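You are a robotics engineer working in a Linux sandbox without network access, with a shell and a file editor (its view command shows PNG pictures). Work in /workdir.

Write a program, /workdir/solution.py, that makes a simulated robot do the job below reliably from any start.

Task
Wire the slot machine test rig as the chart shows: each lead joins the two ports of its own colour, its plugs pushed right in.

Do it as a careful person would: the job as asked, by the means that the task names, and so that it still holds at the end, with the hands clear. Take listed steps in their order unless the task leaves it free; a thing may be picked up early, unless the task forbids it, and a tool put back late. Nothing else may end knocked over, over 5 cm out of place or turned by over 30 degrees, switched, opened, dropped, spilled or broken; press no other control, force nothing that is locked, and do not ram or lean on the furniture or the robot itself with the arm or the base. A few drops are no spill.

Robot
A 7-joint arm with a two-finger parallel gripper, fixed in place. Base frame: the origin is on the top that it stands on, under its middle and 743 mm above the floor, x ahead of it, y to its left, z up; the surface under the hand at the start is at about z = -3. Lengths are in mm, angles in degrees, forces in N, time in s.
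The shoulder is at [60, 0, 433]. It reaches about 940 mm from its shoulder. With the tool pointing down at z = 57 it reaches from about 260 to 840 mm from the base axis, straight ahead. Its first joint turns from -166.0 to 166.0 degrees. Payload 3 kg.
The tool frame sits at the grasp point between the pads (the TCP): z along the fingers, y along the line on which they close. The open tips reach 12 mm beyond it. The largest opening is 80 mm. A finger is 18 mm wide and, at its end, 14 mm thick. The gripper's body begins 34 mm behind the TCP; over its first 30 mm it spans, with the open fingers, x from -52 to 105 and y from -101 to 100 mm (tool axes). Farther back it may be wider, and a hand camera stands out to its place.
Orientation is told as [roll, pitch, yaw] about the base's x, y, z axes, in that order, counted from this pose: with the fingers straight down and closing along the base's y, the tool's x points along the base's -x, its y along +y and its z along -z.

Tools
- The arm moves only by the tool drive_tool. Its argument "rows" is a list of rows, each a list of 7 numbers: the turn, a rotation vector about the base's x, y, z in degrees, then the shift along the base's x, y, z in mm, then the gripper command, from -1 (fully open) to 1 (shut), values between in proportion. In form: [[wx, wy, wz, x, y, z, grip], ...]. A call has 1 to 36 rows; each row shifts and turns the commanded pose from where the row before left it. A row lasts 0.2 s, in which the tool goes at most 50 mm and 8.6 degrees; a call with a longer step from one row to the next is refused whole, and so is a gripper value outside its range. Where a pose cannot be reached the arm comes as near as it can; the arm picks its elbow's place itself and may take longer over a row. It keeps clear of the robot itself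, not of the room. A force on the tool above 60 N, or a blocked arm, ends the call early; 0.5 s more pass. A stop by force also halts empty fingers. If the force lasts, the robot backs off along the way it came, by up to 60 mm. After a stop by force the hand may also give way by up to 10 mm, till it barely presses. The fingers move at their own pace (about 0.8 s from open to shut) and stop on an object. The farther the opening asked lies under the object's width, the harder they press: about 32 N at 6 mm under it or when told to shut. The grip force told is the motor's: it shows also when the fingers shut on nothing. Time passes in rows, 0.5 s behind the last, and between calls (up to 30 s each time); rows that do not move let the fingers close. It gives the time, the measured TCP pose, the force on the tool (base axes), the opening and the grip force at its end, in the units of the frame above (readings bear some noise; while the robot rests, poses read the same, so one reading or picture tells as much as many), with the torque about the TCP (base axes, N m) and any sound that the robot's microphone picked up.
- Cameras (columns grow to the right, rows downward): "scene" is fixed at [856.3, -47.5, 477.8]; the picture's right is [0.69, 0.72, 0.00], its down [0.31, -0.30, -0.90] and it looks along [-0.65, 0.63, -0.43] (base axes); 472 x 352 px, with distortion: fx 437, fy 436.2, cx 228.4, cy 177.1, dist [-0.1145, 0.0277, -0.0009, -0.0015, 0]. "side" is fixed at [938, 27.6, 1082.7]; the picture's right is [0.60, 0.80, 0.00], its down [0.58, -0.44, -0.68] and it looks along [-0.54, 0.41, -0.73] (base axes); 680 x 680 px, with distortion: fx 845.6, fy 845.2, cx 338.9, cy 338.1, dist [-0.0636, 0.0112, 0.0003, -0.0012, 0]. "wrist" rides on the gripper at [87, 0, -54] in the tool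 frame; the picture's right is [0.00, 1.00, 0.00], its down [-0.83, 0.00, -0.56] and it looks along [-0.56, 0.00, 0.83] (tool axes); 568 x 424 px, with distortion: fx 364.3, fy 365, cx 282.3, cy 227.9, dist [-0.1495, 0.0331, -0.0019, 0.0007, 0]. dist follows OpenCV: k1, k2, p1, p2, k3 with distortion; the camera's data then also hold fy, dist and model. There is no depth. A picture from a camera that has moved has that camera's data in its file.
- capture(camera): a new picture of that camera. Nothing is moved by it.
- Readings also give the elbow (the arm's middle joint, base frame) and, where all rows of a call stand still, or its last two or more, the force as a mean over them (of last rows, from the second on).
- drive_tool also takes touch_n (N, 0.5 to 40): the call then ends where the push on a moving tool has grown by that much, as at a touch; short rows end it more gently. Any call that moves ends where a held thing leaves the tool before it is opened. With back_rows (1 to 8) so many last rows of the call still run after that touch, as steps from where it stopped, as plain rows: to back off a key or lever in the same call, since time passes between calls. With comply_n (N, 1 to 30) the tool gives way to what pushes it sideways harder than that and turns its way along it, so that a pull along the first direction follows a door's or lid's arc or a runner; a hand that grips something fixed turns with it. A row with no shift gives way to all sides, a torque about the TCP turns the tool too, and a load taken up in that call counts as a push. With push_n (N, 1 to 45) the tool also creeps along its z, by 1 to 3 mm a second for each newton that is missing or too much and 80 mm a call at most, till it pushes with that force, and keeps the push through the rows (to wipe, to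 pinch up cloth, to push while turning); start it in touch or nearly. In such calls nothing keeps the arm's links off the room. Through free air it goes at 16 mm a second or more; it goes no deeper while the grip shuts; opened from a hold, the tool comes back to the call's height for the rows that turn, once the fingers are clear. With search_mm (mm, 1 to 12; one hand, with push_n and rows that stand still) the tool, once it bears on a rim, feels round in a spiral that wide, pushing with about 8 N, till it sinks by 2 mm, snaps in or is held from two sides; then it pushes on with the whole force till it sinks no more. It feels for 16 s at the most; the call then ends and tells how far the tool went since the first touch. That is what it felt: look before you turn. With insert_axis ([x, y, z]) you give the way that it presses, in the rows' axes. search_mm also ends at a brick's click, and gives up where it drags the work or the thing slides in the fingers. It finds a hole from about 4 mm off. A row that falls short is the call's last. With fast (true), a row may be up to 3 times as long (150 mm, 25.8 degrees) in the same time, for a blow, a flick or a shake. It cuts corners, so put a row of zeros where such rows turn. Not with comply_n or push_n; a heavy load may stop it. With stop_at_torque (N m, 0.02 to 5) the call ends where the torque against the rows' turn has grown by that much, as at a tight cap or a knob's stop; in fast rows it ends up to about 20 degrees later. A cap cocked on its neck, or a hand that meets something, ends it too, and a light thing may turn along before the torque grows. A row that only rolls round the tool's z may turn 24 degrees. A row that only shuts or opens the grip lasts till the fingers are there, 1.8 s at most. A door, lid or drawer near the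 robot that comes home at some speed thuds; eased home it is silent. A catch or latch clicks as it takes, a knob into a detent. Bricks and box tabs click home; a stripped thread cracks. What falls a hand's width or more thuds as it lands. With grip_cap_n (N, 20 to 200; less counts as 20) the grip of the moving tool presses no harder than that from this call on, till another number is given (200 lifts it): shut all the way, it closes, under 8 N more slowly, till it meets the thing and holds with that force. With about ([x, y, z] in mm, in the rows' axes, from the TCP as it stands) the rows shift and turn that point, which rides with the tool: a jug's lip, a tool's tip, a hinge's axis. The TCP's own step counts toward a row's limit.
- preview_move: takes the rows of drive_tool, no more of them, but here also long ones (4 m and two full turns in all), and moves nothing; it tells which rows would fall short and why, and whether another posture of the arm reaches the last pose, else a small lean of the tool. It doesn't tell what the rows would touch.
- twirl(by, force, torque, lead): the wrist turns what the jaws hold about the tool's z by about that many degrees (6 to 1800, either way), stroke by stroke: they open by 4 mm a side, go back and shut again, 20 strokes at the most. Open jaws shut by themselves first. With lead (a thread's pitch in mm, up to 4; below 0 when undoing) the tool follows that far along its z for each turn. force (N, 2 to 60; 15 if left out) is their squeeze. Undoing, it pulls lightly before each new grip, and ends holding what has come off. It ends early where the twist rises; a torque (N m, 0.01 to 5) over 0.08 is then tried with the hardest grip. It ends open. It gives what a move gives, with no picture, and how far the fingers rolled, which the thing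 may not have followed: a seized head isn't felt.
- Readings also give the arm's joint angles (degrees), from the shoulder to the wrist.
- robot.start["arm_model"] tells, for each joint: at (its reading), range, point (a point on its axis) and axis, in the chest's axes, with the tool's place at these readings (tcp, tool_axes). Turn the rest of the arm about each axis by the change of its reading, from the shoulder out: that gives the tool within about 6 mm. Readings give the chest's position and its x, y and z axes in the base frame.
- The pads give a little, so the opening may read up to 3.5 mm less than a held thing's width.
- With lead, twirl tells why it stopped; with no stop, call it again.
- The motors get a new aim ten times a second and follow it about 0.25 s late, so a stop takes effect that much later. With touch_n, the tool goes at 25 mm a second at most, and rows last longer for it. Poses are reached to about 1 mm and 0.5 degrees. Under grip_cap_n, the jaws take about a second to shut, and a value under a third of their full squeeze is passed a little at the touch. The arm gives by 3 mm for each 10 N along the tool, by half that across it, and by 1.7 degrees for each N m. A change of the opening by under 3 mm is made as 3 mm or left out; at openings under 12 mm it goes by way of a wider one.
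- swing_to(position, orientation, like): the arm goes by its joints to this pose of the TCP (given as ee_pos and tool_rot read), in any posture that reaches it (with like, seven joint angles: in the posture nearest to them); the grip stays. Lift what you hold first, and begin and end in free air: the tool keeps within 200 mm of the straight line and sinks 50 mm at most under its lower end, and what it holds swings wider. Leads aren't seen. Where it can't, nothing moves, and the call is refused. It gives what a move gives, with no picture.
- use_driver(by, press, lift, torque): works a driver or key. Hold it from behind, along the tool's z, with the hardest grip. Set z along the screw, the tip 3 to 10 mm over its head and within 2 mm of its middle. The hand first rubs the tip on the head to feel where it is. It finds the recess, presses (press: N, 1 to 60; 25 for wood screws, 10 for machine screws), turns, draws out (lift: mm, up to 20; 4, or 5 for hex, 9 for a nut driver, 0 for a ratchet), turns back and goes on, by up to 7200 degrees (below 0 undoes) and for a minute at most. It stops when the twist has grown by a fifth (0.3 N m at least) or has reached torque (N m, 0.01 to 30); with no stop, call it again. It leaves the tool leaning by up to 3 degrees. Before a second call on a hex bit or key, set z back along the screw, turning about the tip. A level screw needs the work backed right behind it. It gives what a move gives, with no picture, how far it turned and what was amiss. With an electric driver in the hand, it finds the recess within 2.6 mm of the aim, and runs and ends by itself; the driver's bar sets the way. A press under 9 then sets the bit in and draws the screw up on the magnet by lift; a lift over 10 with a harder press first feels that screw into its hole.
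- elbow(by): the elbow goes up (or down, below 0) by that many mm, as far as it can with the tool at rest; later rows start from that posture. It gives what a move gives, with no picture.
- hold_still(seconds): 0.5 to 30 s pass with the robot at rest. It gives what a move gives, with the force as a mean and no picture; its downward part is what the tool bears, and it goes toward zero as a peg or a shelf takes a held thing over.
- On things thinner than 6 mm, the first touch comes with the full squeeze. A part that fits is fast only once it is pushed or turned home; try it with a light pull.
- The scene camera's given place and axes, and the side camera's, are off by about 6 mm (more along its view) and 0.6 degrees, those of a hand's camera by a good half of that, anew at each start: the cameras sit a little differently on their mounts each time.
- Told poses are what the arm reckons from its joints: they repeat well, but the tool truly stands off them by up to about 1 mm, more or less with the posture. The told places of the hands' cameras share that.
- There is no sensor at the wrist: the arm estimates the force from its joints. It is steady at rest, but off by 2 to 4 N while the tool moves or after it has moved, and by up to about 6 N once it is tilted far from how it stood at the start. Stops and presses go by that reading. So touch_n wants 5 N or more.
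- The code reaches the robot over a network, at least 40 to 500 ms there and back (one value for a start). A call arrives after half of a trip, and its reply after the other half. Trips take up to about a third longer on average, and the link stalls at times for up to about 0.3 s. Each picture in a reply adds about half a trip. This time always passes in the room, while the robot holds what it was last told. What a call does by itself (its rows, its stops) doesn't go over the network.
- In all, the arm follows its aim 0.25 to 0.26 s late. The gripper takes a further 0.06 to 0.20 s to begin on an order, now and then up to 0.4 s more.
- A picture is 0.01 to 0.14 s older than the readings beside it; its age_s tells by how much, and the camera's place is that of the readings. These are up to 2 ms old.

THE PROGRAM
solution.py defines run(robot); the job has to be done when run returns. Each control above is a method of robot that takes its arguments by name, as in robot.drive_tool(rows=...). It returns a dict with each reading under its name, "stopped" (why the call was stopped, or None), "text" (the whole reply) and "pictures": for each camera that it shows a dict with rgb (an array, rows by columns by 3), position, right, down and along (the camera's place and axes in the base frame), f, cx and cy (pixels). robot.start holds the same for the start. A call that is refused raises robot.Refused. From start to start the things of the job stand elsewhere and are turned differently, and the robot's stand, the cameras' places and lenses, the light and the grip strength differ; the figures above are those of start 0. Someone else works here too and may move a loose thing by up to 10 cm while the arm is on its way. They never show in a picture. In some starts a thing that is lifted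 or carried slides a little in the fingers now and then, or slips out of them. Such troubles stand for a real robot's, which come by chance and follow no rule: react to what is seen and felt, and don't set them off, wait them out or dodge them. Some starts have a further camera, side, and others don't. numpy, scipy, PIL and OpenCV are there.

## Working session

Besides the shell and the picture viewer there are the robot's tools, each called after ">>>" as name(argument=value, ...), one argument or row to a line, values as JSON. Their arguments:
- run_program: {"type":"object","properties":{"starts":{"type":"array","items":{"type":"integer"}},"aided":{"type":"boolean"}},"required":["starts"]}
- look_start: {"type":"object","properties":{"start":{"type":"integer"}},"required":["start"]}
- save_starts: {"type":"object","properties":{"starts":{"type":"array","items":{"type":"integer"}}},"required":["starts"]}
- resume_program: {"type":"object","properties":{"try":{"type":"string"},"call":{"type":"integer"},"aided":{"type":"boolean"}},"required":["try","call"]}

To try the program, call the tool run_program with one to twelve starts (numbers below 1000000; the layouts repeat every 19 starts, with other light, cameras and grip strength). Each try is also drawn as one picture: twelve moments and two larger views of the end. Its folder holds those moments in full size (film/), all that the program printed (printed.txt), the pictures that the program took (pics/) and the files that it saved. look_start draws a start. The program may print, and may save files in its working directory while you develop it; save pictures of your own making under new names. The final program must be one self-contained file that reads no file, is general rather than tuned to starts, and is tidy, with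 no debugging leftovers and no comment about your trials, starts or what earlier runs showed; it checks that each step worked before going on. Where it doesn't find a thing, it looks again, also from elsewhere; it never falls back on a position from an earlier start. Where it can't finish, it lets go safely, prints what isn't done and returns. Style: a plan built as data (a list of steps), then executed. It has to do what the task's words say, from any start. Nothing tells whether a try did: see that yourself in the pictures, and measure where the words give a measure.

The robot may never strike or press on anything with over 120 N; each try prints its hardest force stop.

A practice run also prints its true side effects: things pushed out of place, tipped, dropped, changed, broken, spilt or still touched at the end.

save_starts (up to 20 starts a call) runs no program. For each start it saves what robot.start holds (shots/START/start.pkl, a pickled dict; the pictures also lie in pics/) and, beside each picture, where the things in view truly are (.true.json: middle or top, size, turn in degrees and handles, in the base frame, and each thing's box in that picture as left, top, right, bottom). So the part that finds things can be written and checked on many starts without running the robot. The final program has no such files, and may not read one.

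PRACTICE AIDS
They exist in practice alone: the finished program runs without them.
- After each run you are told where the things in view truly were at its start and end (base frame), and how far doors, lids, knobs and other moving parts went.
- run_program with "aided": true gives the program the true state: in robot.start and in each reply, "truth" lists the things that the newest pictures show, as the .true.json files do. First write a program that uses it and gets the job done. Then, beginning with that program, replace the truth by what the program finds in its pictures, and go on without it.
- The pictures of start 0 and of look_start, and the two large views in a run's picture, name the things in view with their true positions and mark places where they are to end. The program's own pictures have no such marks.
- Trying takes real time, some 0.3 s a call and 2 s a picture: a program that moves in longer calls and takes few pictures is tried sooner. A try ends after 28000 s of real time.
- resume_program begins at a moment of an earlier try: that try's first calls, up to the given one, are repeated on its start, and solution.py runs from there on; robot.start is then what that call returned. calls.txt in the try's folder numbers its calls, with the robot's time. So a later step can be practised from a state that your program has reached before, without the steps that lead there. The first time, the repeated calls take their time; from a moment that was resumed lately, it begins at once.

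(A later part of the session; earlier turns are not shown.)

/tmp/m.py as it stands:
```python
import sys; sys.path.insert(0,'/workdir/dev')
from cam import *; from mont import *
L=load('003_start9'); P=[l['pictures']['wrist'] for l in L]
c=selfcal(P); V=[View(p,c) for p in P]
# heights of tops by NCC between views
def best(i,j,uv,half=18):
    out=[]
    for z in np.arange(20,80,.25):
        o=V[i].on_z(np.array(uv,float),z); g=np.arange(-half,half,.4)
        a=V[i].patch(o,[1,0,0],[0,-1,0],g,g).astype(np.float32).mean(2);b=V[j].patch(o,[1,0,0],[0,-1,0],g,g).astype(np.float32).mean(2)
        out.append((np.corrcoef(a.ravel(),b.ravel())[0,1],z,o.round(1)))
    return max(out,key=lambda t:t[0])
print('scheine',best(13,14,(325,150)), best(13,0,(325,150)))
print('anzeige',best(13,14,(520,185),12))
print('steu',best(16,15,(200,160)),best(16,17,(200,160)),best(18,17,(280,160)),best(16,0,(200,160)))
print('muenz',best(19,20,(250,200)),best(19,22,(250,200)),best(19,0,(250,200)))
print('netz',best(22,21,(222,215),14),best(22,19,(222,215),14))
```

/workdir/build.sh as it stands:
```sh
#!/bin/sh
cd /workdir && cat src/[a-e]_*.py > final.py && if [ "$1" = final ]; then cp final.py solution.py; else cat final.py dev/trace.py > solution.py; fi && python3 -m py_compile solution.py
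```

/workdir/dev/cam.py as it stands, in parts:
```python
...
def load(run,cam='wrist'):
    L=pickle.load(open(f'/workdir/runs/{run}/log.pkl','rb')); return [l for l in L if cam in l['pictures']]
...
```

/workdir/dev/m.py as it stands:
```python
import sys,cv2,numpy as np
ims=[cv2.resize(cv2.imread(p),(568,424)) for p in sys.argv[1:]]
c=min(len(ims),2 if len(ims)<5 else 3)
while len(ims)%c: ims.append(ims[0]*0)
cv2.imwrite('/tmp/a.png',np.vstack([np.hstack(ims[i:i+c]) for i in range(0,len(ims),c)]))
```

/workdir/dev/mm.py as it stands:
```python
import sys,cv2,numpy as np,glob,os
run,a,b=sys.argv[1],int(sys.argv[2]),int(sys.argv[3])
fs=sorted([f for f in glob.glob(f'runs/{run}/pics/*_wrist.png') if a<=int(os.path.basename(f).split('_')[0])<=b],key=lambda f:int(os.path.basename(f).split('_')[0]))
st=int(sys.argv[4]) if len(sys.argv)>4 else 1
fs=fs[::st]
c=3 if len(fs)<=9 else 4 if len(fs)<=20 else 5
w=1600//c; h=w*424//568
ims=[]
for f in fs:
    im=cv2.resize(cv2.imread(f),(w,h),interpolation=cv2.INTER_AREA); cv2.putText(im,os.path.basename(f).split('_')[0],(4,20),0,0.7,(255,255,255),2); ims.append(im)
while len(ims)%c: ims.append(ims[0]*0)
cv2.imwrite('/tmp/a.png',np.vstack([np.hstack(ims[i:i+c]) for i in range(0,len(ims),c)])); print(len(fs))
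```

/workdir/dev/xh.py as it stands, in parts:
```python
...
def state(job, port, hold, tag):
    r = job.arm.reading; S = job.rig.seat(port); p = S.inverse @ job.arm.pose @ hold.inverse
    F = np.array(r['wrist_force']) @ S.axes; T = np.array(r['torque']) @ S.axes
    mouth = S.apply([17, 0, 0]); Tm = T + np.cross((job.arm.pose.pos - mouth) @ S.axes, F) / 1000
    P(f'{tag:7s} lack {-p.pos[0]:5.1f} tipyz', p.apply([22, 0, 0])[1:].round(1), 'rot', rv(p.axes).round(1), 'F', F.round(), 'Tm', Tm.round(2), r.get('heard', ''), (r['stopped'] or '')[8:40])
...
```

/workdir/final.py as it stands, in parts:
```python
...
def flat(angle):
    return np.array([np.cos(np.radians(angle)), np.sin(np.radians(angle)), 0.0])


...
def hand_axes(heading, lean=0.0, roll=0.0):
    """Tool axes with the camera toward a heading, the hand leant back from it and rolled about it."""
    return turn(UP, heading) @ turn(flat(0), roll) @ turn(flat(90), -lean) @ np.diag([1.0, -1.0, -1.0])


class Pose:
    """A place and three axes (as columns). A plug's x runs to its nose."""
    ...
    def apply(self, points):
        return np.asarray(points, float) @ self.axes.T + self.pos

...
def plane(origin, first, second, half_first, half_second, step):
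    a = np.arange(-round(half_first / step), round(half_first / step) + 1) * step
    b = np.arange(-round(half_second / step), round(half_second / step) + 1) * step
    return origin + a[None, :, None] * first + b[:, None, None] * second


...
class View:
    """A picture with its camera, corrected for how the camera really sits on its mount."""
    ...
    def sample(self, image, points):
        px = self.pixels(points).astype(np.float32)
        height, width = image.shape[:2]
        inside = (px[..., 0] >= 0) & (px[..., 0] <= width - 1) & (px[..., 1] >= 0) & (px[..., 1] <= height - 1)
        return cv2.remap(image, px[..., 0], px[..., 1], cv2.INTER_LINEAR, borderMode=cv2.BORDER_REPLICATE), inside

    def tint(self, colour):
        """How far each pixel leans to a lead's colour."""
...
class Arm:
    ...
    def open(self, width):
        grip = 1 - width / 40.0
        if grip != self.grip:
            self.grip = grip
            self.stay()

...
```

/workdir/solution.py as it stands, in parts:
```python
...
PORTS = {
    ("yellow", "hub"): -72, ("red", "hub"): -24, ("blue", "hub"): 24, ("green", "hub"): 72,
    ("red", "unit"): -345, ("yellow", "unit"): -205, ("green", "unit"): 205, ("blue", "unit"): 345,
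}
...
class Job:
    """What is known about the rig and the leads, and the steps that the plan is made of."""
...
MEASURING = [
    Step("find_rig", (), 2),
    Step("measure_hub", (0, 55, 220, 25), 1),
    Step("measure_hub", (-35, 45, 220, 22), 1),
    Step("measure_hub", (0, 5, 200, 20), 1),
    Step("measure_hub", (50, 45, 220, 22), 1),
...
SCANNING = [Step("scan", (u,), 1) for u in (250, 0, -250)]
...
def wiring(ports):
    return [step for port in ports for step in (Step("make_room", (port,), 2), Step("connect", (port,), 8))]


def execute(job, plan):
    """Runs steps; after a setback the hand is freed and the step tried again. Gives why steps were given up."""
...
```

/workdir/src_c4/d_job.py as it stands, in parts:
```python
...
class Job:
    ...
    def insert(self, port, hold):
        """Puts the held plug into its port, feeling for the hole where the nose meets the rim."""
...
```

View /tmp/a.png

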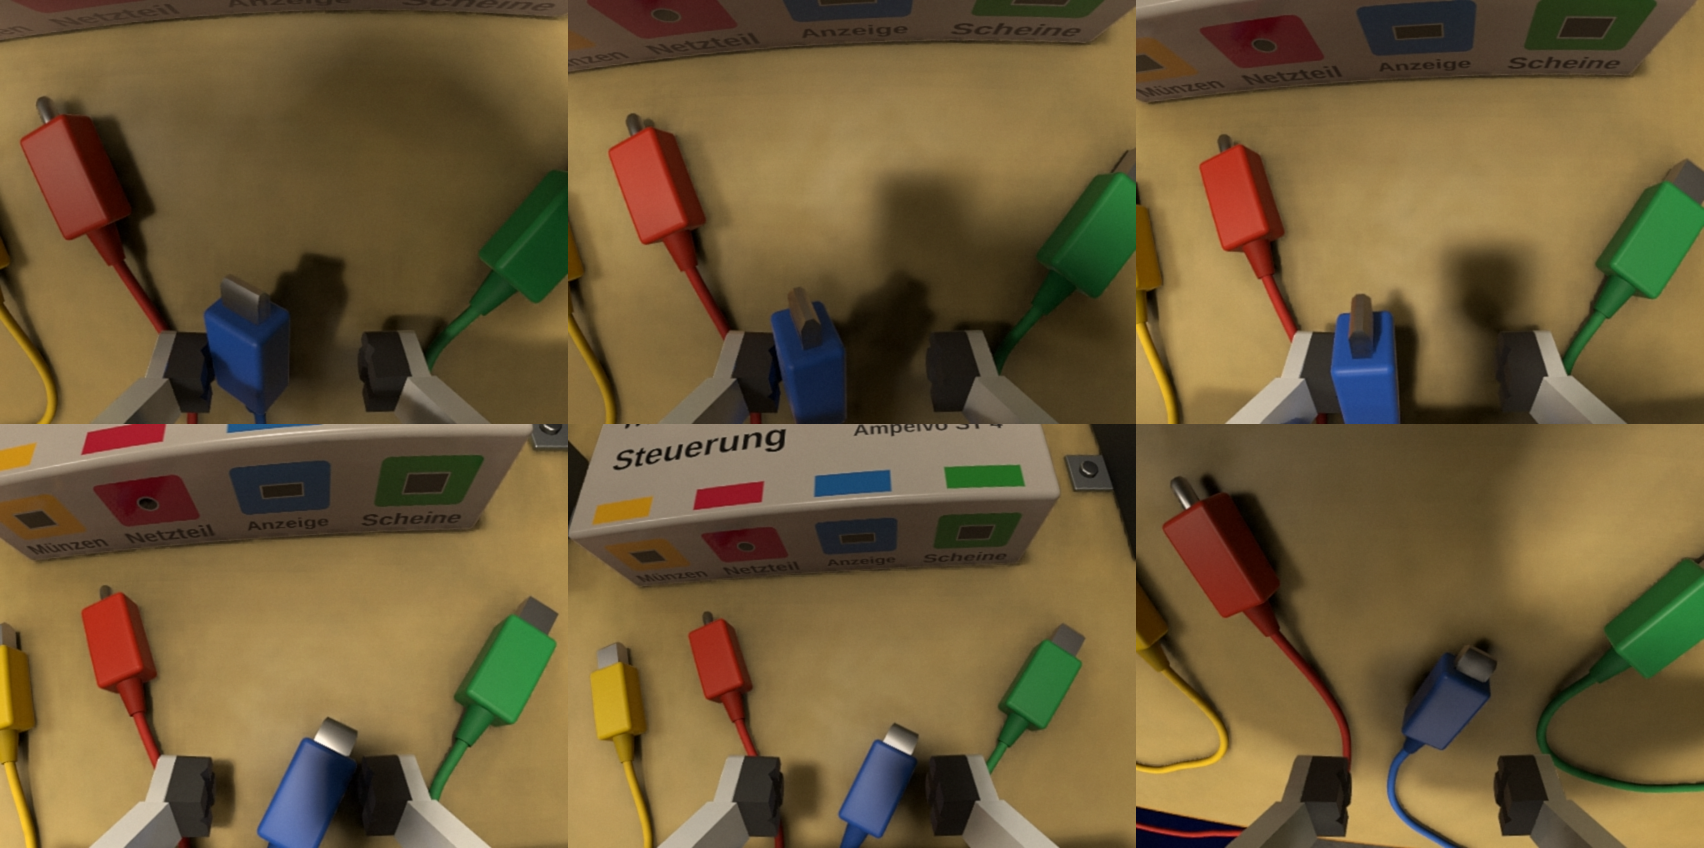

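```bash
cd /workdir && ls runs | sed 's/_.*//' | uniq -c | tr '\n' ' '; cat > /tmp/cl.py <<'E'
import sys, pickle, glob, os
sys.path.insert(0,'/workdir')
import final as S, numpy as np
n=0
for f in sorted(glob.glob('/workdir/runs/*/log.pkl')):
    try: log,state=pickle.load(open(f,'rb'))
    except Exception: continue
    if state is None: continue
    last=None; out=[]
    for i,(name,kw,r) in enumerate(log):
        if name=='drive_tool': last=r
        if name=='capture' and last and 17<last['gripper_width']<50 and last['gripper_force']<3 and 'wrist' in r.get('pictures',{}):
            w=last['gripper_width']
            if w<43: continue
            pose=S.Pose(last['ee_pos'],S.Rotation.from_euler('xyz',last['tool_rot'],degrees=True).as_matrix()@S.hand_axes(180))
            v=S.View(r['pictures']['wrist'],state[:6])
            patch=S.plane(np.array([0,13,4.]),S.flat(0),S.flat(90),5,6,1)
            best=0
            for c in S.COLOURS:
                a,b=(v.sample(v.tint(c),pose.apply(patch*[1,s,1]))[0] for s in (1,-1))
                best=max(best,np.percentile(a,10)-np.median(b),np.percentile(b,10)-np.median(a))
            n+=1
            if best>0.2: out.append((i,round(float(best),2)))
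    if out: print(f.split('/')[-2],out)
print(n)
E
time python3 /tmp/cl.py
```

```text
      1 002       1 003       3 004       1 005       1 006       2 007      10 008       1 009       1 010       1 011       1 012       1 013       1 014       1 015       1 016       4 017       4 018       1 019       4 020       3 021       3 022       4 023       3 024       6 025       3 026       3 027       3 028       4 029       5 030       1 031       4 032       2 033       4 034       6 035       1 036       1 037       5 038       8 039      11 040       1 041       1 042       8 043       1 044       1 045       9 046      12 047       8 050       2 051       1 052       1 053       1 054       1 055 023_start18 [(116, 0.26), (279, 0.48), (512, 0.26), (538, 0.26)]
025_start1 [(156, 0.44), (280, 0.75)]
025_start18 [(162, 0.27), (285, 0.27), (455, 0.26)]
025_start3 [(173, 0.23)]
025_start4 [(383, 0.59), (446, 0.73), (476, 0.4), (505, 0.44), (541, 0.42), (564, 0.55)]
028_start1 [(82, 0.81), (85, 0.52)]
028_start4 [(84, 0.67)]
029_start1 [(98, 0.67), (299, 0.6)]
029_start7 [(283, 0.2)]
030_start12 [(127, 0.28), (133, 0.83), (162, 0.28), (183, 0.28), (204, 0.28), (225, 0.28), (246, 0.28), (620, 0.28), (641, 0.28), (662, 0.28), (683, 0.28)]
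030_start8 [(154, 0.54)]
031_start12 [(92, 1.66), (134, 1.65), (162, 1.62), (206, 1.66), (245, 1.65), (285, 1.68), (317, 1.03), (358, 1.67), (391, 1.66)]
032_start12 [(167, 0.28), (481, 0.28), (581, 1.28), (615, 1.19)]
034_start1900 [(324, 0.46)]
034_start2015 [(99, 0.64), (102, 1.05)]
035_start5701 [(465, 0.75)]
035_start5704 [(96, 0.49), (127, 0.49), (153, 0.41)]
038_start5701 [(65, 0.26), (209, 0.62), (279, 0.62)]
039_start7607 [(317, 0.26)]
039_start7614 [(174, 0.29)]
040_start7600 [(119, 0.21)]
040_start7601 [(116, 0.62), (119, 0.48), (125, 0.61), (128, 0.53), (134, 0.33), (171, 0.28)]
040_start7604 [(99, 0.61)]
040_start7612 [(130, 2.22), (163, 2.17), (193, 2.08)]
040_start7613 [(350, 0.29), (1648, 0.27), (1834, 0.28), (2067, 0.27), (2253, 0.27), (2486, 0.27), (2672, 0.28), (2809, 0.21)]
040_start7615 [(309, 0.34)]
043_start9501 [(118, 0.27), (455, 0.22), (477, 0.33)]
043_start9505 [(96, 0.29), (99, 0.4), (105, 0.27), (108, 0.25), (114, 0.2), (171, 0.25)]
043_start9513 [(65, 0.21)]
043_start9517 [(307, 0.31)]
046_start11401 [(65, 0.22), (292, 0.57)]
046_start13301 [(117, 0.33), (282, 0.32), (340, 0.45)]
046_start13302 [(216, 0.49)]
046_start15213 [(65, 0.3)]
046_start9500 [(92, 0.34)]
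046_start9504 [(97, 1.72)]
046_start9512 [(66, 0.29), (373, 0.54), (459, 0.23)]
2906
real	0m32.549s
user	0m26.923s
sys	0m2.635s
```

```bash
cd /workdir && cat > dev/vv.py <<'E'
import sys,pickle,cv2,numpy as np
ims=[]
for a in sys.argv[1:]:
    run,i=a.split(':'); log,_=pickle.load(open(f'/workdir/runs/{run}/log.pkl','rb'))
    im=cv2.resize(log[int(i)][2]['pictures']['wrist']['rgb'][...,::-1],(400,300),interpolation=cv2.INTER_AREA).copy(); cv2.putText(im,a,(4,18),0,0.55,(255,255,255),2); ims.append(im)
c=min(4,len(ims))
while len(ims)%c: ims.append(ims[0]*0)
cv2.imwrite('/tmp/a.png',np.vstack([np.hstack(ims[i:i+c]) for i in range(0,len(ims),c)]))
E
python3 dev/vv.py 031_start12:92 032_start12:581 034_start2015:102 040_start7612:130 046_start9504:97 028_start1:82 035_start5701:465 046_start11401:292
```

```text
(no output)
```

View /tmp/a.png

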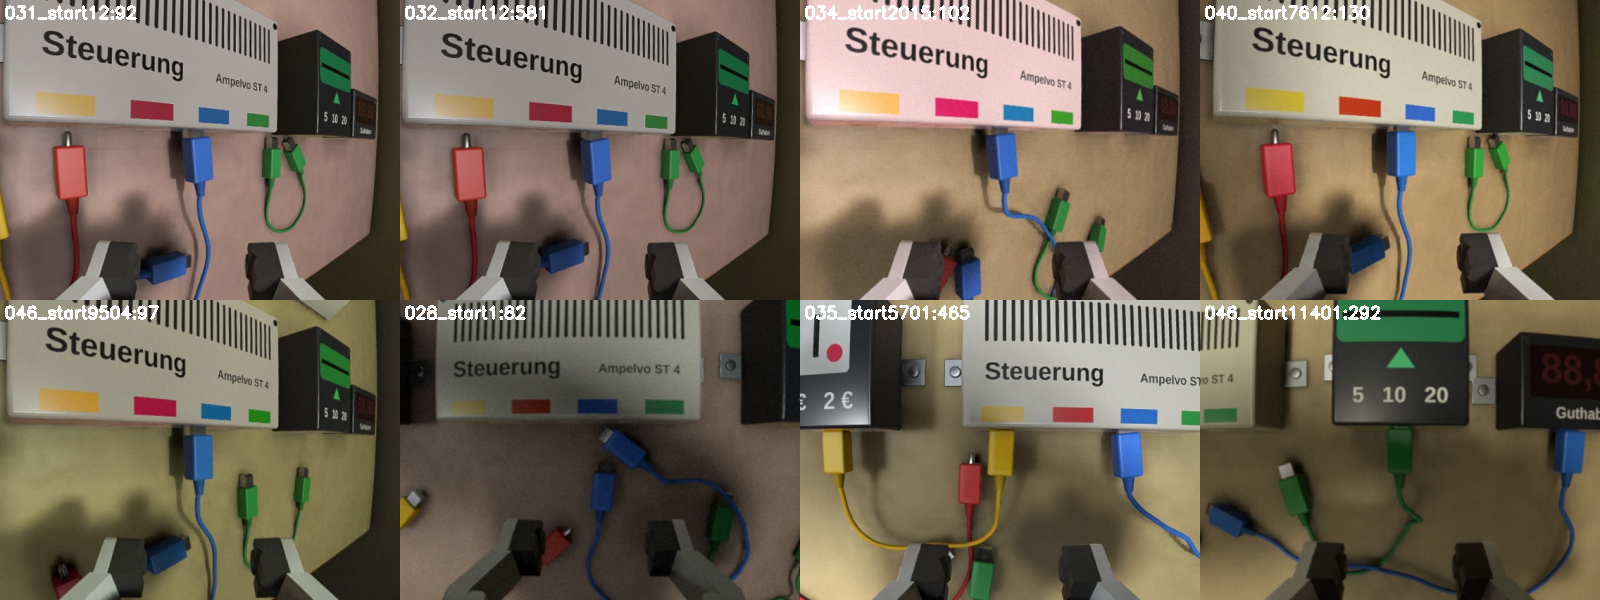

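```bash
cd /workdir && cat > dev/only.py <<'E'

def _run(robot):
    job = Job(robot)
    execute(job, MEASURING)
    remote = list(filter(job.remote, PORTS))
    print(execute(job, SCANNING + wiring(remote)), job.home)
E
./build.sh && cat dev/only.py >> solution.py
```

```text
(no output)
```

>>> resume_program(
  try="047_start190013",
  call=281,
)

```text
start 190013: the program ran to its end; ended at 255 s after 0 calls; force stops 1, the hardest at 60 N; side effects: none; picture: runs/056_start190013/film.png
truly, at the start (base frame, mm): red lead middle [449.0, 291.0, -3.0]; red plug middle [308.0, 393.0, 3.0], turned 101.0 degrees; red plug middle [386.0, 137.0, 3.0], turned 120.0 degrees; yellow lead middle [391.0, 298.0, -1.0]; yellow plug middle [317.0, 337.0, 3.0], turned 99.0 degrees; yellow plug middle [326.0, 271.0, 3.0], turned 69.0 degrees; green lead middle [418.0, 543.0, -1.0]; green plug middle [344.0, 528.0, 3.0], turned 43.0 degrees; green plug middle [378.0, 631.0, 3.0], turned 60.0 degrees; blue lead middle [474.0, 514.0, -3.0]; blue plug middle [305.0, 449.0, 3.0], turned 47.0 degrees; blue plug middle [481.0, 687.0, 3.0], turned 50.0 degrees
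truly, at the end (base frame, mm): red lead middle [449.0, 291.0, -3.0]; red plug middle [308.0, 393.0, 3.0], turned 102.0 degrees; red plug middle [386.0, 137.0, 3.0], turned 120.0 degrees; yellow lead middle [391.0, 298.0, -1.0]; yellow plug middle [317.0, 337.0, 3.0], turned 99.0 degrees; yellow plug middle [326.0, 271.0, 3.0], turned 69.0 degrees; green lead middle [418.0, 543.0, -1.0]; green plug middle [344.0, 528.0, 3.0], turned 44.0 degrees; green plug middle [378.0, 631.0, 3.0], turned 60.0 degrees; blue lead middle [521.0, 536.0, -9.0]; blue plug middle [370.0, 447.0, 9.0], turned 78.0 degrees; blue plug middle [497.0, 712.0, 3.0], turned 56.0 degrees
CRASH                                                        ~~~~~~~~~~~~~^^^^^^
  File "solution.py", line 1053, in approach
    return self.rig.seat(port) + -(NOSES[port[0]][0] + STANDOFF + self.slid()) * self.rig.inward
           ^^^^^^^^^^^^^
AttributeError: 'NoneType' object has no attribute 'seat'
```

```bash
cd /workdir && cut -c1-220 runs/056_start190013/say.txt | head -90
```

```text
find_rig
  !! find_rig #0 the rig was not found w 44.0 s0.00
recover
find_rig
  !! find_rig #0 the rig was not found w 44.0 s0.00
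recover
Traceback (most recent call last):
  File "solution.py", line 1703, in run
    try: _run(r)
         ~~~~^^^
  File "solution.py", line 1712, in _run
    remote = list(filter(job.remote, PORTS))
  File "solution.py", line 1472, in remote
    return port[1] == "unit" and not self.reaching(firm, self.approach(port) + 8 * self.outward(port))
                                                         ~~~~~~~~~~~~~^^^^^^
  File "solution.py", line 1053, in approach
    return self.rig.seat(port) + -(NOSES[port[0]][0] + STANDOFF + self.slid()) * self.rig.inward
           ^^^^^^^^^^^^^
AttributeError: 'NoneType' object has no attribute 'seat'

cpu 0 grip 0.1
```

```bash
cd /workdir && cat > dev/only.py <<'E'

def _run(robot):
    if not robot.start.get("pictures") or "scene" not in robot.start["pictures"]:
        robot.start["pictures"] = {n: robot.capture(camera=n)["pictures"][n] for n in ("scene", "wrist")}
    job = Job(robot)
    execute(job, MEASURING)
    remote = list(filter(job.remote, PORTS))
    print(execute(job, SCANNING + wiring(remote)), job.home)
E
./build.sh && cat dev/only.py >> solution.py
```

```text
(no output)
```

>>> resume_program(
  try="047_start190013",
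  call=258,
)

```text
start 190013: the program ran to its end; ended at 532 s after 229 calls; force stops 0; side effects: none; picture: runs/057_start190013/film.png
truly, at the start (base frame, mm): red lead middle [449.0, 291.0, -3.0]; red plug middle [308.0, 393.0, 3.0], turned 101.0 degrees; red plug middle [386.0, 137.0, 3.0], turned 120.0 degrees; yellow lead middle [391.0, 298.0, -1.0]; yellow plug middle [317.0, 337.0, 3.0], turned 99.0 degrees; yellow plug middle [326.0, 271.0, 3.0], turned 69.0 degrees; green lead middle [418.0, 543.0, -1.0]; green plug middle [344.0, 528.0, 3.0], turned 43.0 degrees; green plug middle [378.0, 631.0, 3.0], turned 60.0 degrees; blue lead middle [474.0, 514.0, -3.0]; blue plug middle [305.0, 449.0, 3.0], turned 47.0 degrees; blue plug middle [481.0, 687.0, 3.0], turned 50.0 degrees
truly, at the end (base frame, mm): red lead middle [449.0, 291.0, -3.0]; red plug middle [308.0, 393.0, 3.0], turned 104.0 degrees; red plug middle [386.0, 137.0, 3.0], turned 120.0 degrees; yellow lead middle [391.0, 298.0, -1.0]; yellow plug middle [317.0, 337.0, 3.0], turned 99.0 degrees; yellow plug middle [326.0, 271.0, 3.0], turned 69.0 degrees; green lead middle [418.0, 543.0, -1.0]; green plug middle [344.0, 528.0, 3.0], turned 44.0 degrees; green plug middle [378.0, 631.0, 3.0], turned 60.0 degrees; blue lead middle [448.0, 623.0, 6.0]; blue plug middle [366.0, 452.0, 7.0], turned 110.0 degrees; blue plug middle [344.0, 778.0, 26.0], turned 80.0 degrees
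truly, parts that move: white pizza box inner wall turns from 90 (shut) to 0 (open) degrees: 0 at the start, 0 to 0 on the way, 0 at the end
{} {('blue', 'unit'): np.float64(1.1327280545102099)}
```

```bash
cd /workdir && cut -c1-220 runs/057_start190013/say.txt | head -70
```

```text
find_rig
overlook #36 blueP(305.4 -177.1 7.0 h-31) blueP(18.8 -97.5 7.0 h-16) greenP(204.7 -76.1 7.0 h-21) greenP(97.0 -59.3 7.0 h-36)
overlook #39 yellowP(-95.1 -63.8 7.0 h19) yellowP(-159.5 -84.3 7.0 h-10) redP(-42.1 -44.1 7.0 h22) redP(-282.7 -162.7 7.0 h41) blueP(22.2 -97.2 7.0 h-2) greenP(205.6 -75.9 7.0 h-22) greenP(97.9 -60.0 7.0 h-38)
overlook #42 yellowP(-158.0 -84.8 7.0 h-12) yellowP(-93.8 -63.9 7.0 h17) redP(-282.0 -164.0 7.0 h40) redP(-41.4 -44.9 7.0 h21) blueP(21.3 -98.0 7.0 h-3)
make_room [blue unit]
connect [blue unit]
      overlook #45 blueP(305.8 -177.0 7.0 h-31)
    = plan_shift [G(30, -16, 0, -4, 0, -24) P(140.8 -95.0 7.0 h0)]
    pick blueP(305.8 -177.0 7.0 h-31) G(30, -16, 0, -4, 0, -24)
        #53 t291 [ 298.8 -178.9   24.3] F [ 2.  1. -1.] w 38.0 {'touch_n': 8} TOUCH 
        #54 t292 [ 300.  -179.4   24.2] F [1. 3. 2.] w 38.0 {'touch_n': 10} TOUCH 
    ref x-3.3 s0.77
    lay p(-7.3 4.1 15.5) P(140.8 -95.0 7.0 h0) 70
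      overlook #70 redP(-42.1 -44.2 7.0 h23) blueP(141.8 -96.1 7.0 h-3) blueP(4.9 -100.1 7.0 h-51) greenP(205.6 -76.3 7.0 h-22) greenP(97.3 -59.7 7.0 h-36)
    pick blueP(141.8 -96.1 7.0 h-3) G(22, 0, 0, -4, 0, 0)
    ref x-0.3 s0.76
      hold #83 [0.  0.3 0. ] w 18.5 s0.89
      #86 t366 [ 24.6 -30.5  39. ] F [3. 2. 1.] w 18.5 {'touch_n': 8} TOUCH 
      ease -0:8.4 2:8.2 3:7.9 4:8.0 7:7.9 9:6.5 13:6.4 14:6.3 17:6.4 18:4.6 = True
    inspect #104 1.00 p(-2.5 0.1 0.0) [ 0. -0. -0.] out 
    #107 preview row 4, 5 (row 4: the arm is stretched; short by 67.0 mm and 0.0 degrees; no clear posture 
    #108 preview row 4, 5 (row 4: the arm is stretched; short by 55.0 mm and 0.0 degrees; no clear posture 
    #109 preview row 4, 5 (row 4: the arm is stretched; short by 49.0 mm and 0.0 degrees; no clear posture 
    #110 preview row 4, 5 (row 4: the arm is stretched; short by 43.0 mm and 0.0 degrees; no clear posture 
    #111 preview row 4, 5 (row 4: the arm is stretched; short by 38.0 mm and 0.0 degrees; no clear posture 
    #112 preview row 4, 5 (row 4: the arm is stretched; short by 32.0 mm and 0.0 degrees; no clear posture 
    #113 preview row 4, 5 (row 4: the arm is stretched; short by 28.0 mm and 0.0 degrees; no clear posture 
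    #114 preview row 4, 5 (row 4: the arm is stretched; short by 23.0 mm and 0.0 degrees; no clear posture 
    #115 preview row 4, 5 (row 4: the arm is stretched; short by 19.0 mm and 0.0 degrees; no clear posture 
    #116 preview row 4 (row 4: the arm is stretched; short by 14.0 mm and 0.0 degrees; another posture of t
    #117 preview row 4 (row 4: the arm is stretched; short by 11.0 mm and 0.0 degrees; another posture of t
    #118 preview row 4 (row 4: the arm is stretched; short by 7.0 mm and 0.0 degrees; another posture of th
    #119 preview row 4 (row 4: the arm is stretched; short by 4.0 mm and 0.0 degrees; another posture of th
    take P(24.0 -19.5 30.0 h0) R(-28, 0)
      #128 t406 [ 22.3 -45.5  33.1] F [1. 0. 1.] w 8.0 {'touch_n': 20} TOUCH 
      !! pull #128 the plug did not come out w 8.0 s1.00
recover
connect [blue unit]
    inspect #135 1.00 p(-2.6 -0.0 0.0) [0. 0. 1.] out 
    take P(24.0 -19.6 30.0 h0) G(22, 0, 0, -4, 0, 0)
    out 18.5 18.5
      hold #146 [ 0.  -0.4  0. ] w 18.5 s0.93
      ease 3:8.0 6:7.9 6:7.1 11:6.9 13:6.8 14:6.3 = True
    inspect #166 1.00 p(-6.5 0.3 1.7) [-0.  4. -0.] out 
    #169 preview row 4, 5 (row 4: the arm is stretched; short by 68.0 mm and 1.0 degrees; no clear posture 
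    #170 preview row 4, 5 (row 4: the arm is stretched; short by 56.0 mm and 1.0 degrees; no clear posture 
    #171 preview row 4, 5 (row 4: the arm is stretched; short by 50.0 mm and 1.0 degrees; no clear posture 
    #172 preview row 4, 5 (row 4: the arm is stretched; short by 44.0 mm and 1.0 degrees; no clear posture 
    #173 preview row 4, 5 (row 4: the arm is stretched; short by 39.0 mm and 1.0 degrees; no clear posture 
    #174 preview row 4, 5 (row 4: the arm is stretched; short by 33.0 mm and 0.0 degrees; no clear posture 
    #175 preview row 4, 5 (row 4: the arm is stretched; short by 29.0 mm and 0.0 degrees; no clear posture 
    #176 preview row 4, 5 (row 4: the arm is stretched; short by 24.0 mm and 0.0 degrees; no clear posture 
    #177 preview row 4, 5 (row 4: the arm is stretched; short by 20.0 mm and 0.0 degrees; no clear posture 
    #178 preview row 4, 5 (row 4: the arm is stretched; short by 16.0 mm and 0.0 degrees; no clear posture 
    #179 preview row 4 (row 4: the arm is stretched; short by 12.0 mm and 0.0 degrees; another posture of t
    #180 preview row 4 (row 4: the arm is stretched; short by 8.0 mm and 0.0 degrees; another posture of th
    #181 preview row 4 (row 4: the arm is stretched; short by 5.0 mm and 0.0 degrees; another posture of th
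    take P(23.9 -23.5 31.8 h-0) R(-28, 0)
    out 8.0 8.0
    hold #195 [ 0.  -0.6 -0.7] w 8.0 s0.96 [ 0.  -1.6 -0. ] w0 8.0 
    ease 4:8.8 4:7.7 6:7.7 6:7.0 11:7.1 12:7.0 16:6.9 16:6.2 = True
  push 6:5.8 13:5.9 17:5.8 20:4.8 23:2.3 25:2.2 32:2.0 34:0.5snap = None
  inspect #229 0.61 p(1.1 -0.2 0.1)
cpu 13 grip 28.7
```

```bash
cd /workdir && cat > solution.py <<'E'
def run(robot):
    print({k: v for k, v in robot.start.items() if k in ("ee_pos", "tool_rot", "wrist_force", "gripper_width", "stopped", "joint angles", "out of reach")})
E
python3 dev/m.py runs/047_start190013/pics/296_wrist.png runs/047_start190013/pics/303_wrist.png; python3 dev/brief.py 057_start190013 | head -0; python3 - <<'E'
import pickle
log,_=pickle.load(open('/workdir/runs/057_start190013/log.pkl','rb'))
for i in range(50,62):
    n,kw,r=log[i]
    if n=='drive_tool': print(i,len(kw['rows']),r['ee_pos'],r['tool_rot'],r['wrist_force'],r['gripper_width'],r['joint angles'])
E
```

```text
50 1 [442.7, 570.3, 235.7] [0.0, 29.4, -9.8] [1.4, 1.1, -0.5] 38.0 [56.0, 47.1, -8.9, 76.7, 32.4, 75.9, 45.3]
51 11 [495.3, 708.3, 82.1] [18.3, 28.9, -55.0] [-2.6, -0.7, 0.3] 38.0 [61.8, 76.2, -7.0, 55.0, 53.3, 28.0, 78.1]
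53 17 [496.0, 706.1, 19.6] [18.3, 28.9, -54.9] [-0.7, 1.9, -1.0] 38.0 [60.5, 89.9, -6.9, 39.4, 50.6, 29.2, 81.5]
54 1 [496.7, 707.2, 19.5] [18.3, 28.9, -55.0] [-3.1, 1.2, 2.0] 38.0 [60.4, 90.7, -7.1, 37.9, 50.2, 29.7, 82.3]
55 1 [495.9, 706.4, 18.6] [18.0, 29.0, -54.6] [-2.8, -1.4, 4.9] 34.0 [60.2, 90.6, -6.9, 38.2, 50.2, 30.1, 81.7]
56 1 [497.0, 707.3, 17.8] [18.9, 28.4, -54.9] [-4.5, -0.9, 6.7] 20.2 [60.6, 91.3, -7.5, 37.4, 49.8, 29.1, 82.8]
57 1 [497.1, 707.4, 17.8] [18.9, 28.4, -54.9] [-3.7, -0.1, 6.2] 20.2 [60.6, 91.3, -7.5, 37.3, 49.8, 29.1, 82.9]
59 36 [426.2, 606.6, 64.9] [17.8, 28.6, -34.4] [-0.6, 0.6, 0.0] 20.2 [52.0, 58.0, 6.2, 89.1, 59.7, 26.0, 40.3]
60 36 [389.0, 539.1, 65.2] [18.3, 28.7, -24.3] [-1.4, 0.5, 0.2] 20.2 [45.3, 50.3, 11.4, 104.6, 61.5, 25.8, 24.3]
61 4 [392.0, 558.5, 65.2] [18.3, 28.7, -24.3] [-2.4, 0.6, 0.9] 20.2 [47.0, 52.1, 10.5, 100.9, 59.5, 26.7, 27.6]Exception ignored on flushing sys.stdout:
BrokenPipeError: [Errno 32] Broken pipe
```

View /tmp/a.png

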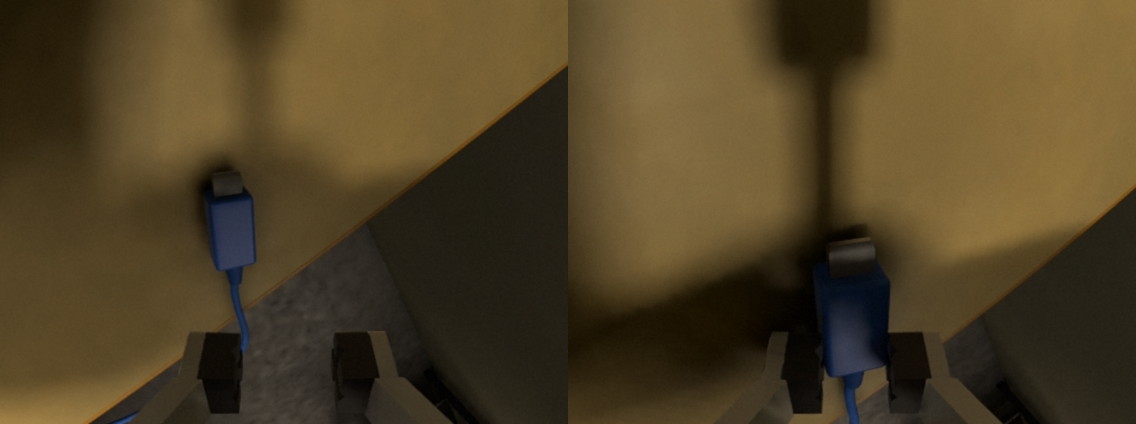

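>>> resume_program(
  try="047_start190013",
  call=273,
)

```text
start 190013: the program ran to its end; ended at 240 s after 0 calls; force stops 0; side effects: rig blue lead b is still touched; picture: runs/058_start190013/film.png
truly, at the start (base frame, mm): red lead middle [449.0, 291.0, -3.0]; red plug middle [308.0, 393.0, 3.0], turned 101.0 degrees; red plug middle [386.0, 137.0, 3.0], turned 120.0 degrees; yellow lead middle [391.0, 298.0, -1.0]; yellow plug middle [317.0, 337.0, 3.0], turned 99.0 degrees; yellow plug middle [326.0, 271.0, 3.0], turned 69.0 degrees; green lead middle [418.0, 543.0, -1.0]; green plug middle [344.0, 528.0, 3.0], turned 43.0 degrees; green plug middle [378.0, 631.0, 3.0], turned 60.0 degrees; blue lead middle [474.0, 514.0, -3.0]; blue plug middle [305.0, 449.0, 3.0], turned 47.0 degrees; blue plug middle [481.0, 687.0, 3.0], turned 50.0 degrees
truly, at the end (base frame, mm): red lead middle [449.0, 291.0, -3.0]; red plug middle [308.0, 393.0, 3.0], turned 102.0 degrees; red plug middle [386.0, 137.0, 3.0], turned 120.0 degrees; yellow lead middle [391.0, 298.0, -1.0]; yellow plug middle [317.0, 337.0, 3.0], turned 99.0 degrees; yellow plug middle [326.0, 271.0, 3.0], turned 69.0 degrees; green lead middle [418.0, 543.0, -1.0]; green plug middle [344.0, 528.0, 3.0], turned 44.0 degrees; green plug middle [378.0, 631.0, 3.0], turned 60.0 degrees; blue lead middle [521.0, 535.0, -10.0]; blue plug middle [372.0, 446.0, 9.0], turned 77.0 degrees; blue plug middle [495.0, 710.0, 3.0], turned 53.0 degrees
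{'stopped': None, 'ee_pos': [498.3, 699.3, 19.6], 'tool_rot': [19.8, 4.9, -34.6], 'wrist_force': [-3.9, -3.2, 8.7], 'gripper_width': 13.5, 'joint angles': [61.8, 91.0, -10.3, 35.7, 21.6, 34.5, 83.5]}
```

>>> resume_program(
  try="047_start190013",
  call=275,
)

```text
start 190013: the program ran to its end; ended at 248 s after 0 calls; force stops 0; side effects: none; picture: runs/059_start190013/film.png
truly, at the start (base frame, mm): red lead middle [449.0, 291.0, -3.0]; red plug middle [308.0, 393.0, 3.0], turned 101.0 degrees; red plug middle [386.0, 137.0, 3.0], turned 120.0 degrees; yellow lead middle [391.0, 298.0, -1.0]; yellow plug middle [317.0, 337.0, 3.0], turned 99.0 degrees; yellow plug middle [326.0, 271.0, 3.0], turned 69.0 degrees; green lead middle [418.0, 543.0, -1.0]; green plug middle [344.0, 528.0, 3.0], turned 43.0 degrees; green plug middle [378.0, 631.0, 3.0], turned 60.0 degrees; blue lead middle [474.0, 514.0, -3.0]; blue plug middle [305.0, 449.0, 3.0], turned 47.0 degrees; blue plug middle [481.0, 687.0, 3.0], turned 50.0 degrees
truly, at the end (base frame, mm): red lead middle [449.0, 291.0, -3.0]; red plug middle [308.0, 393.0, 3.0], turned 102.0 degrees; red plug middle [386.0, 137.0, 3.0], turned 120.0 degrees; yellow lead middle [391.0, 298.0, -1.0]; yellow plug middle [317.0, 337.0, 3.0], turned 99.0 degrees; yellow plug middle [326.0, 271.0, 3.0], turned 69.0 degrees; green lead middle [418.0, 543.0, -1.0]; green plug middle [344.0, 528.0, 3.0], turned 44.0 degrees; green plug middle [378.0, 631.0, 3.0], turned 60.0 degrees; blue lead middle [521.0, 537.0, -9.0]; blue plug middle [372.0, 446.0, 9.0], turned 77.0 degrees; blue plug middle [497.0, 713.0, 3.0], turned 55.0 degrees
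{'stopped': None, 'ee_pos': [424.9, 595.1, 65.0], 'tool_rot': [19.3, 4.7, -15.1], 'wrist_force': [-1.7, 2.4, -1.3], 'gripper_width': 0.0, 'joint angles': [53.4, 55.9, 6.6, 96.5, 24.6, 11.8, 48.8]}
```

```bash
cd /workdir && ls runs/047_start190018/pics/*wrist.png | sed 's/.*pics.//; s/_wrist.png//' | sort -n | tr '\n' ' '; python3 dev/mm.py 047_start190018 38 1400 7
```

```text
000 003 008 011 015 018 022 026 029 033 036 040 043 047 050 054 059 067 082 087 092 099 117 120 123 126 129 133 136 139 143 146 151 155 167 171 175 182 194 198 203 207 210 227 229 244 246 274 300 303 306 309 312 316 319 322 325 328 332 337 341 357 360 363 366 369 372 375 378 382 385 389 395 404 407 410 413 416 419 423 426 429 433 437 442 463 466 491 520 524 527 530 533 537 541 544 568 571 574 579 583 593 596 600 605 615 618 622 626 637 641 645 648 676 679 683 687 690 712 715 718 722 726 737 740 743 746 749 752 756 760 764 784 787 791 795 798 819 822 826 830 833 855 858 862 866 869 891 895 898 901 904 907 910 913 916 919 922 926 932 942 956 959 962 966 969 972 975 978 981 984 987 990 994 997 1000 1003 1006 1009 1012 1044 1047 1050 1053 1057 1060 1063 1066 1069 1072 1076 1079 1082 1085 1088 1091 1104 1107 1110 1116 1122 1134 1138 1142 1149 1152 1157 1161 1170 1174 1178 1182 1206 1209 1212 1215 1218 1221 1224 1227 30
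```

View /tmp/a.png

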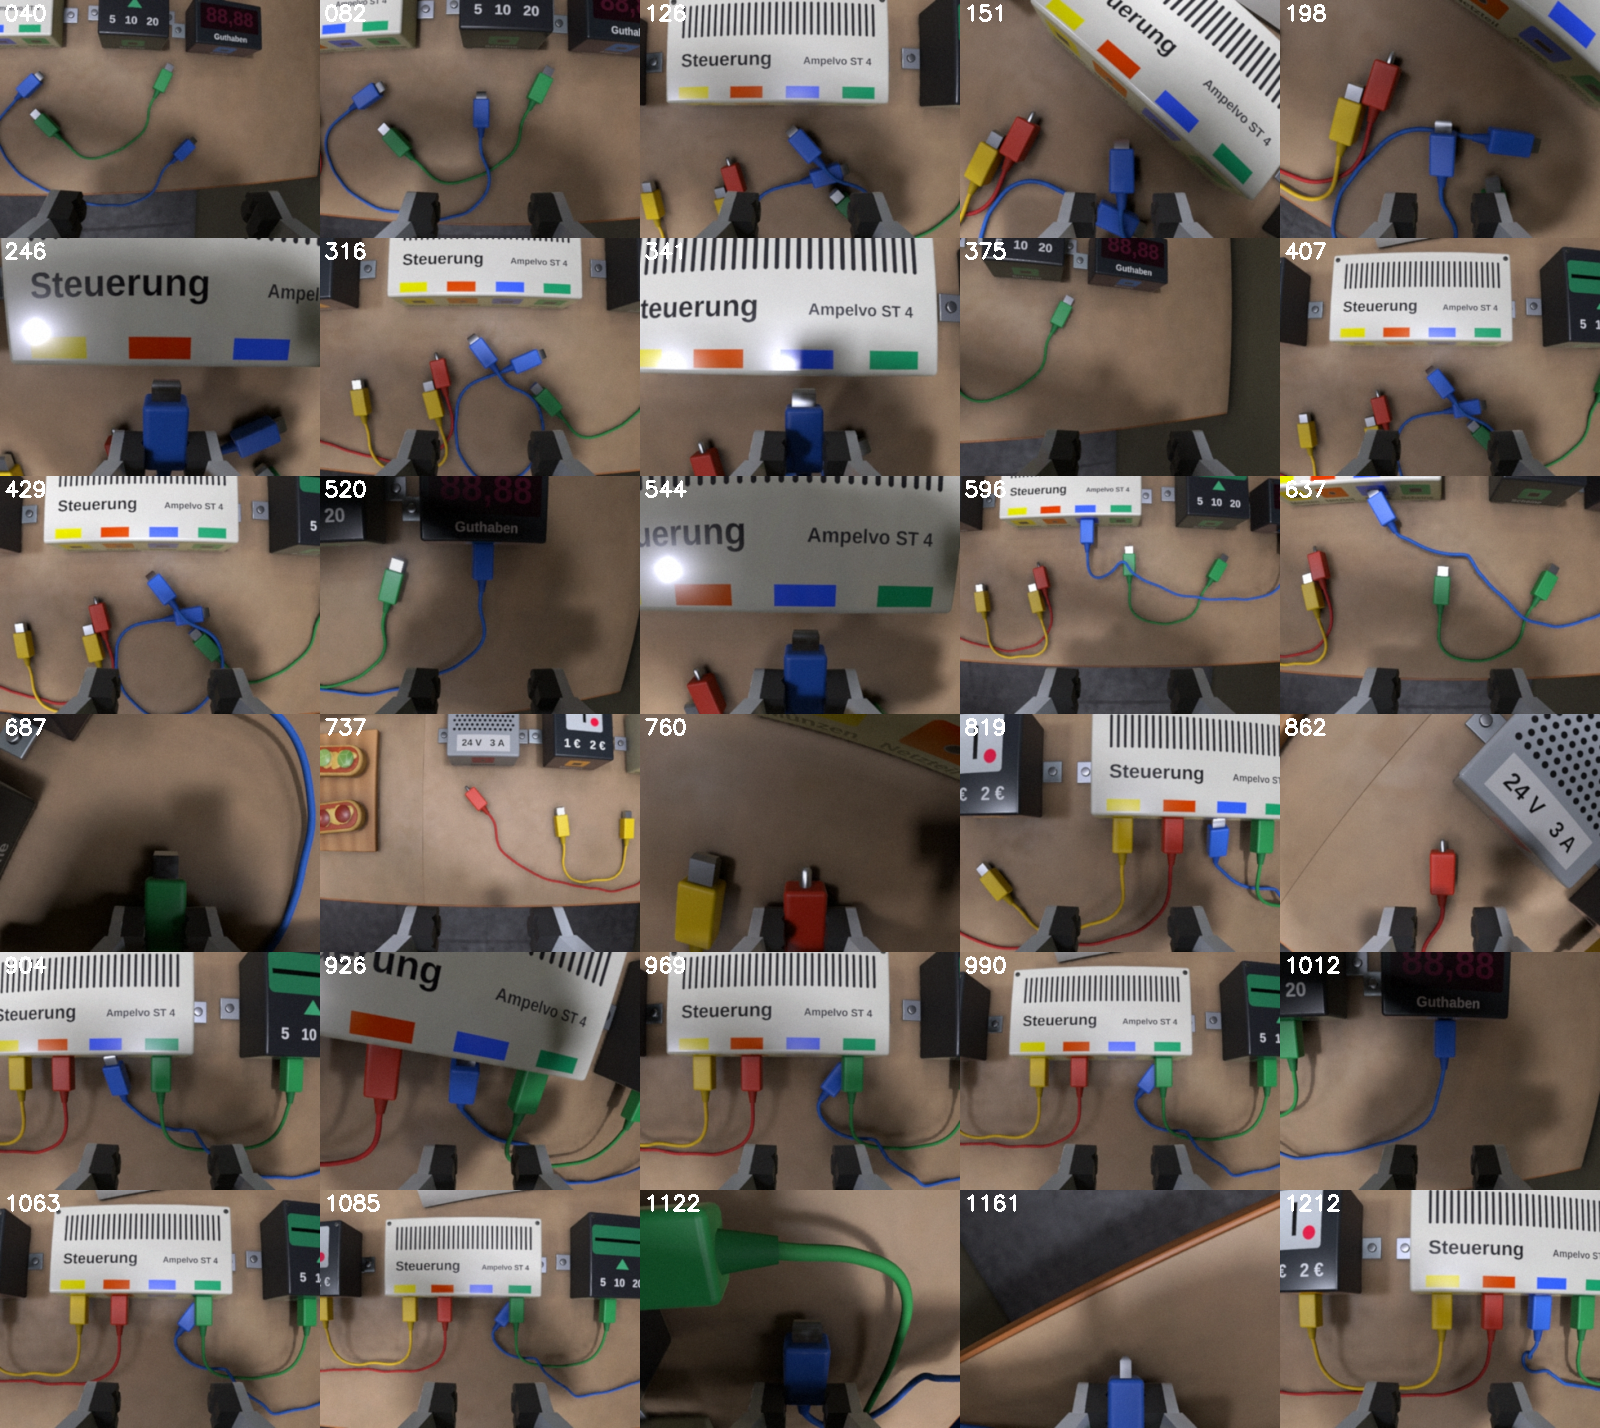

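```bash
cd /workdir && python3 dev/mm.py 047_start190018 1157 1227
```

```text
14
```

View /tmp/a.png

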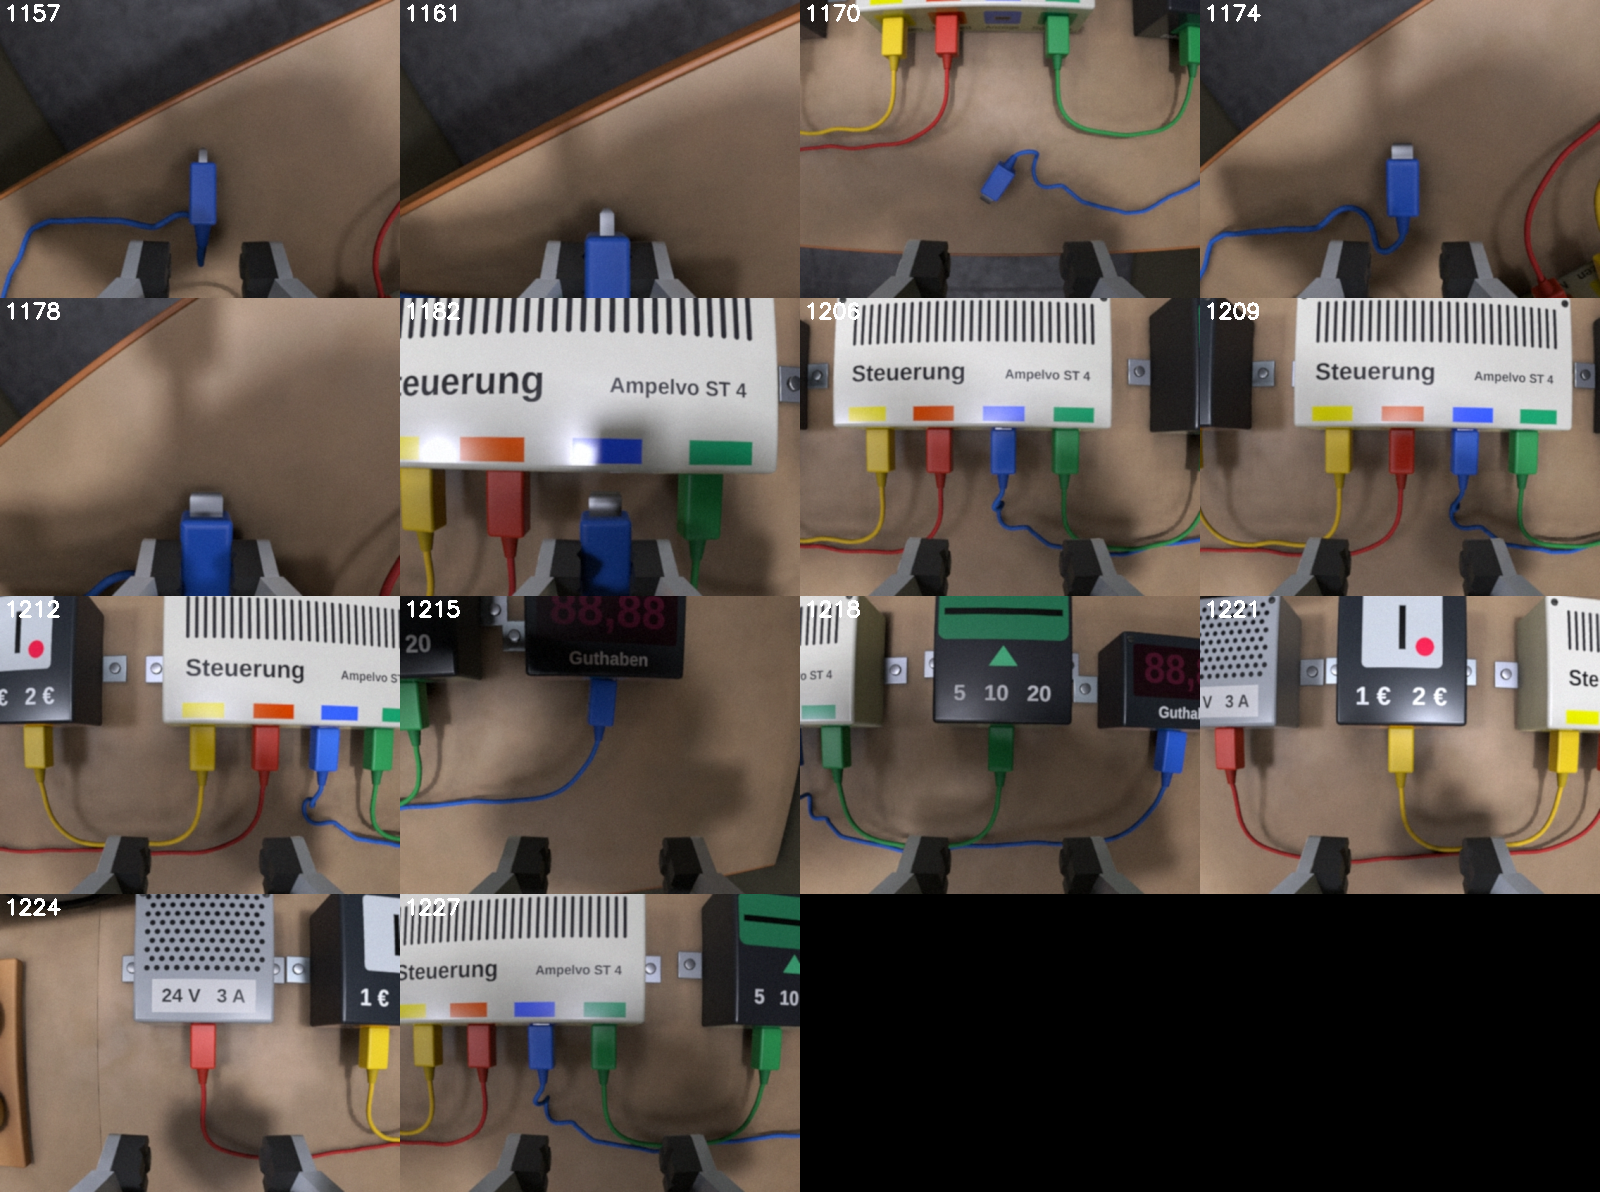

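```bash
cd /workdir && python3 dev/mm.py 047_start190018 568 637
```

```text
14
```

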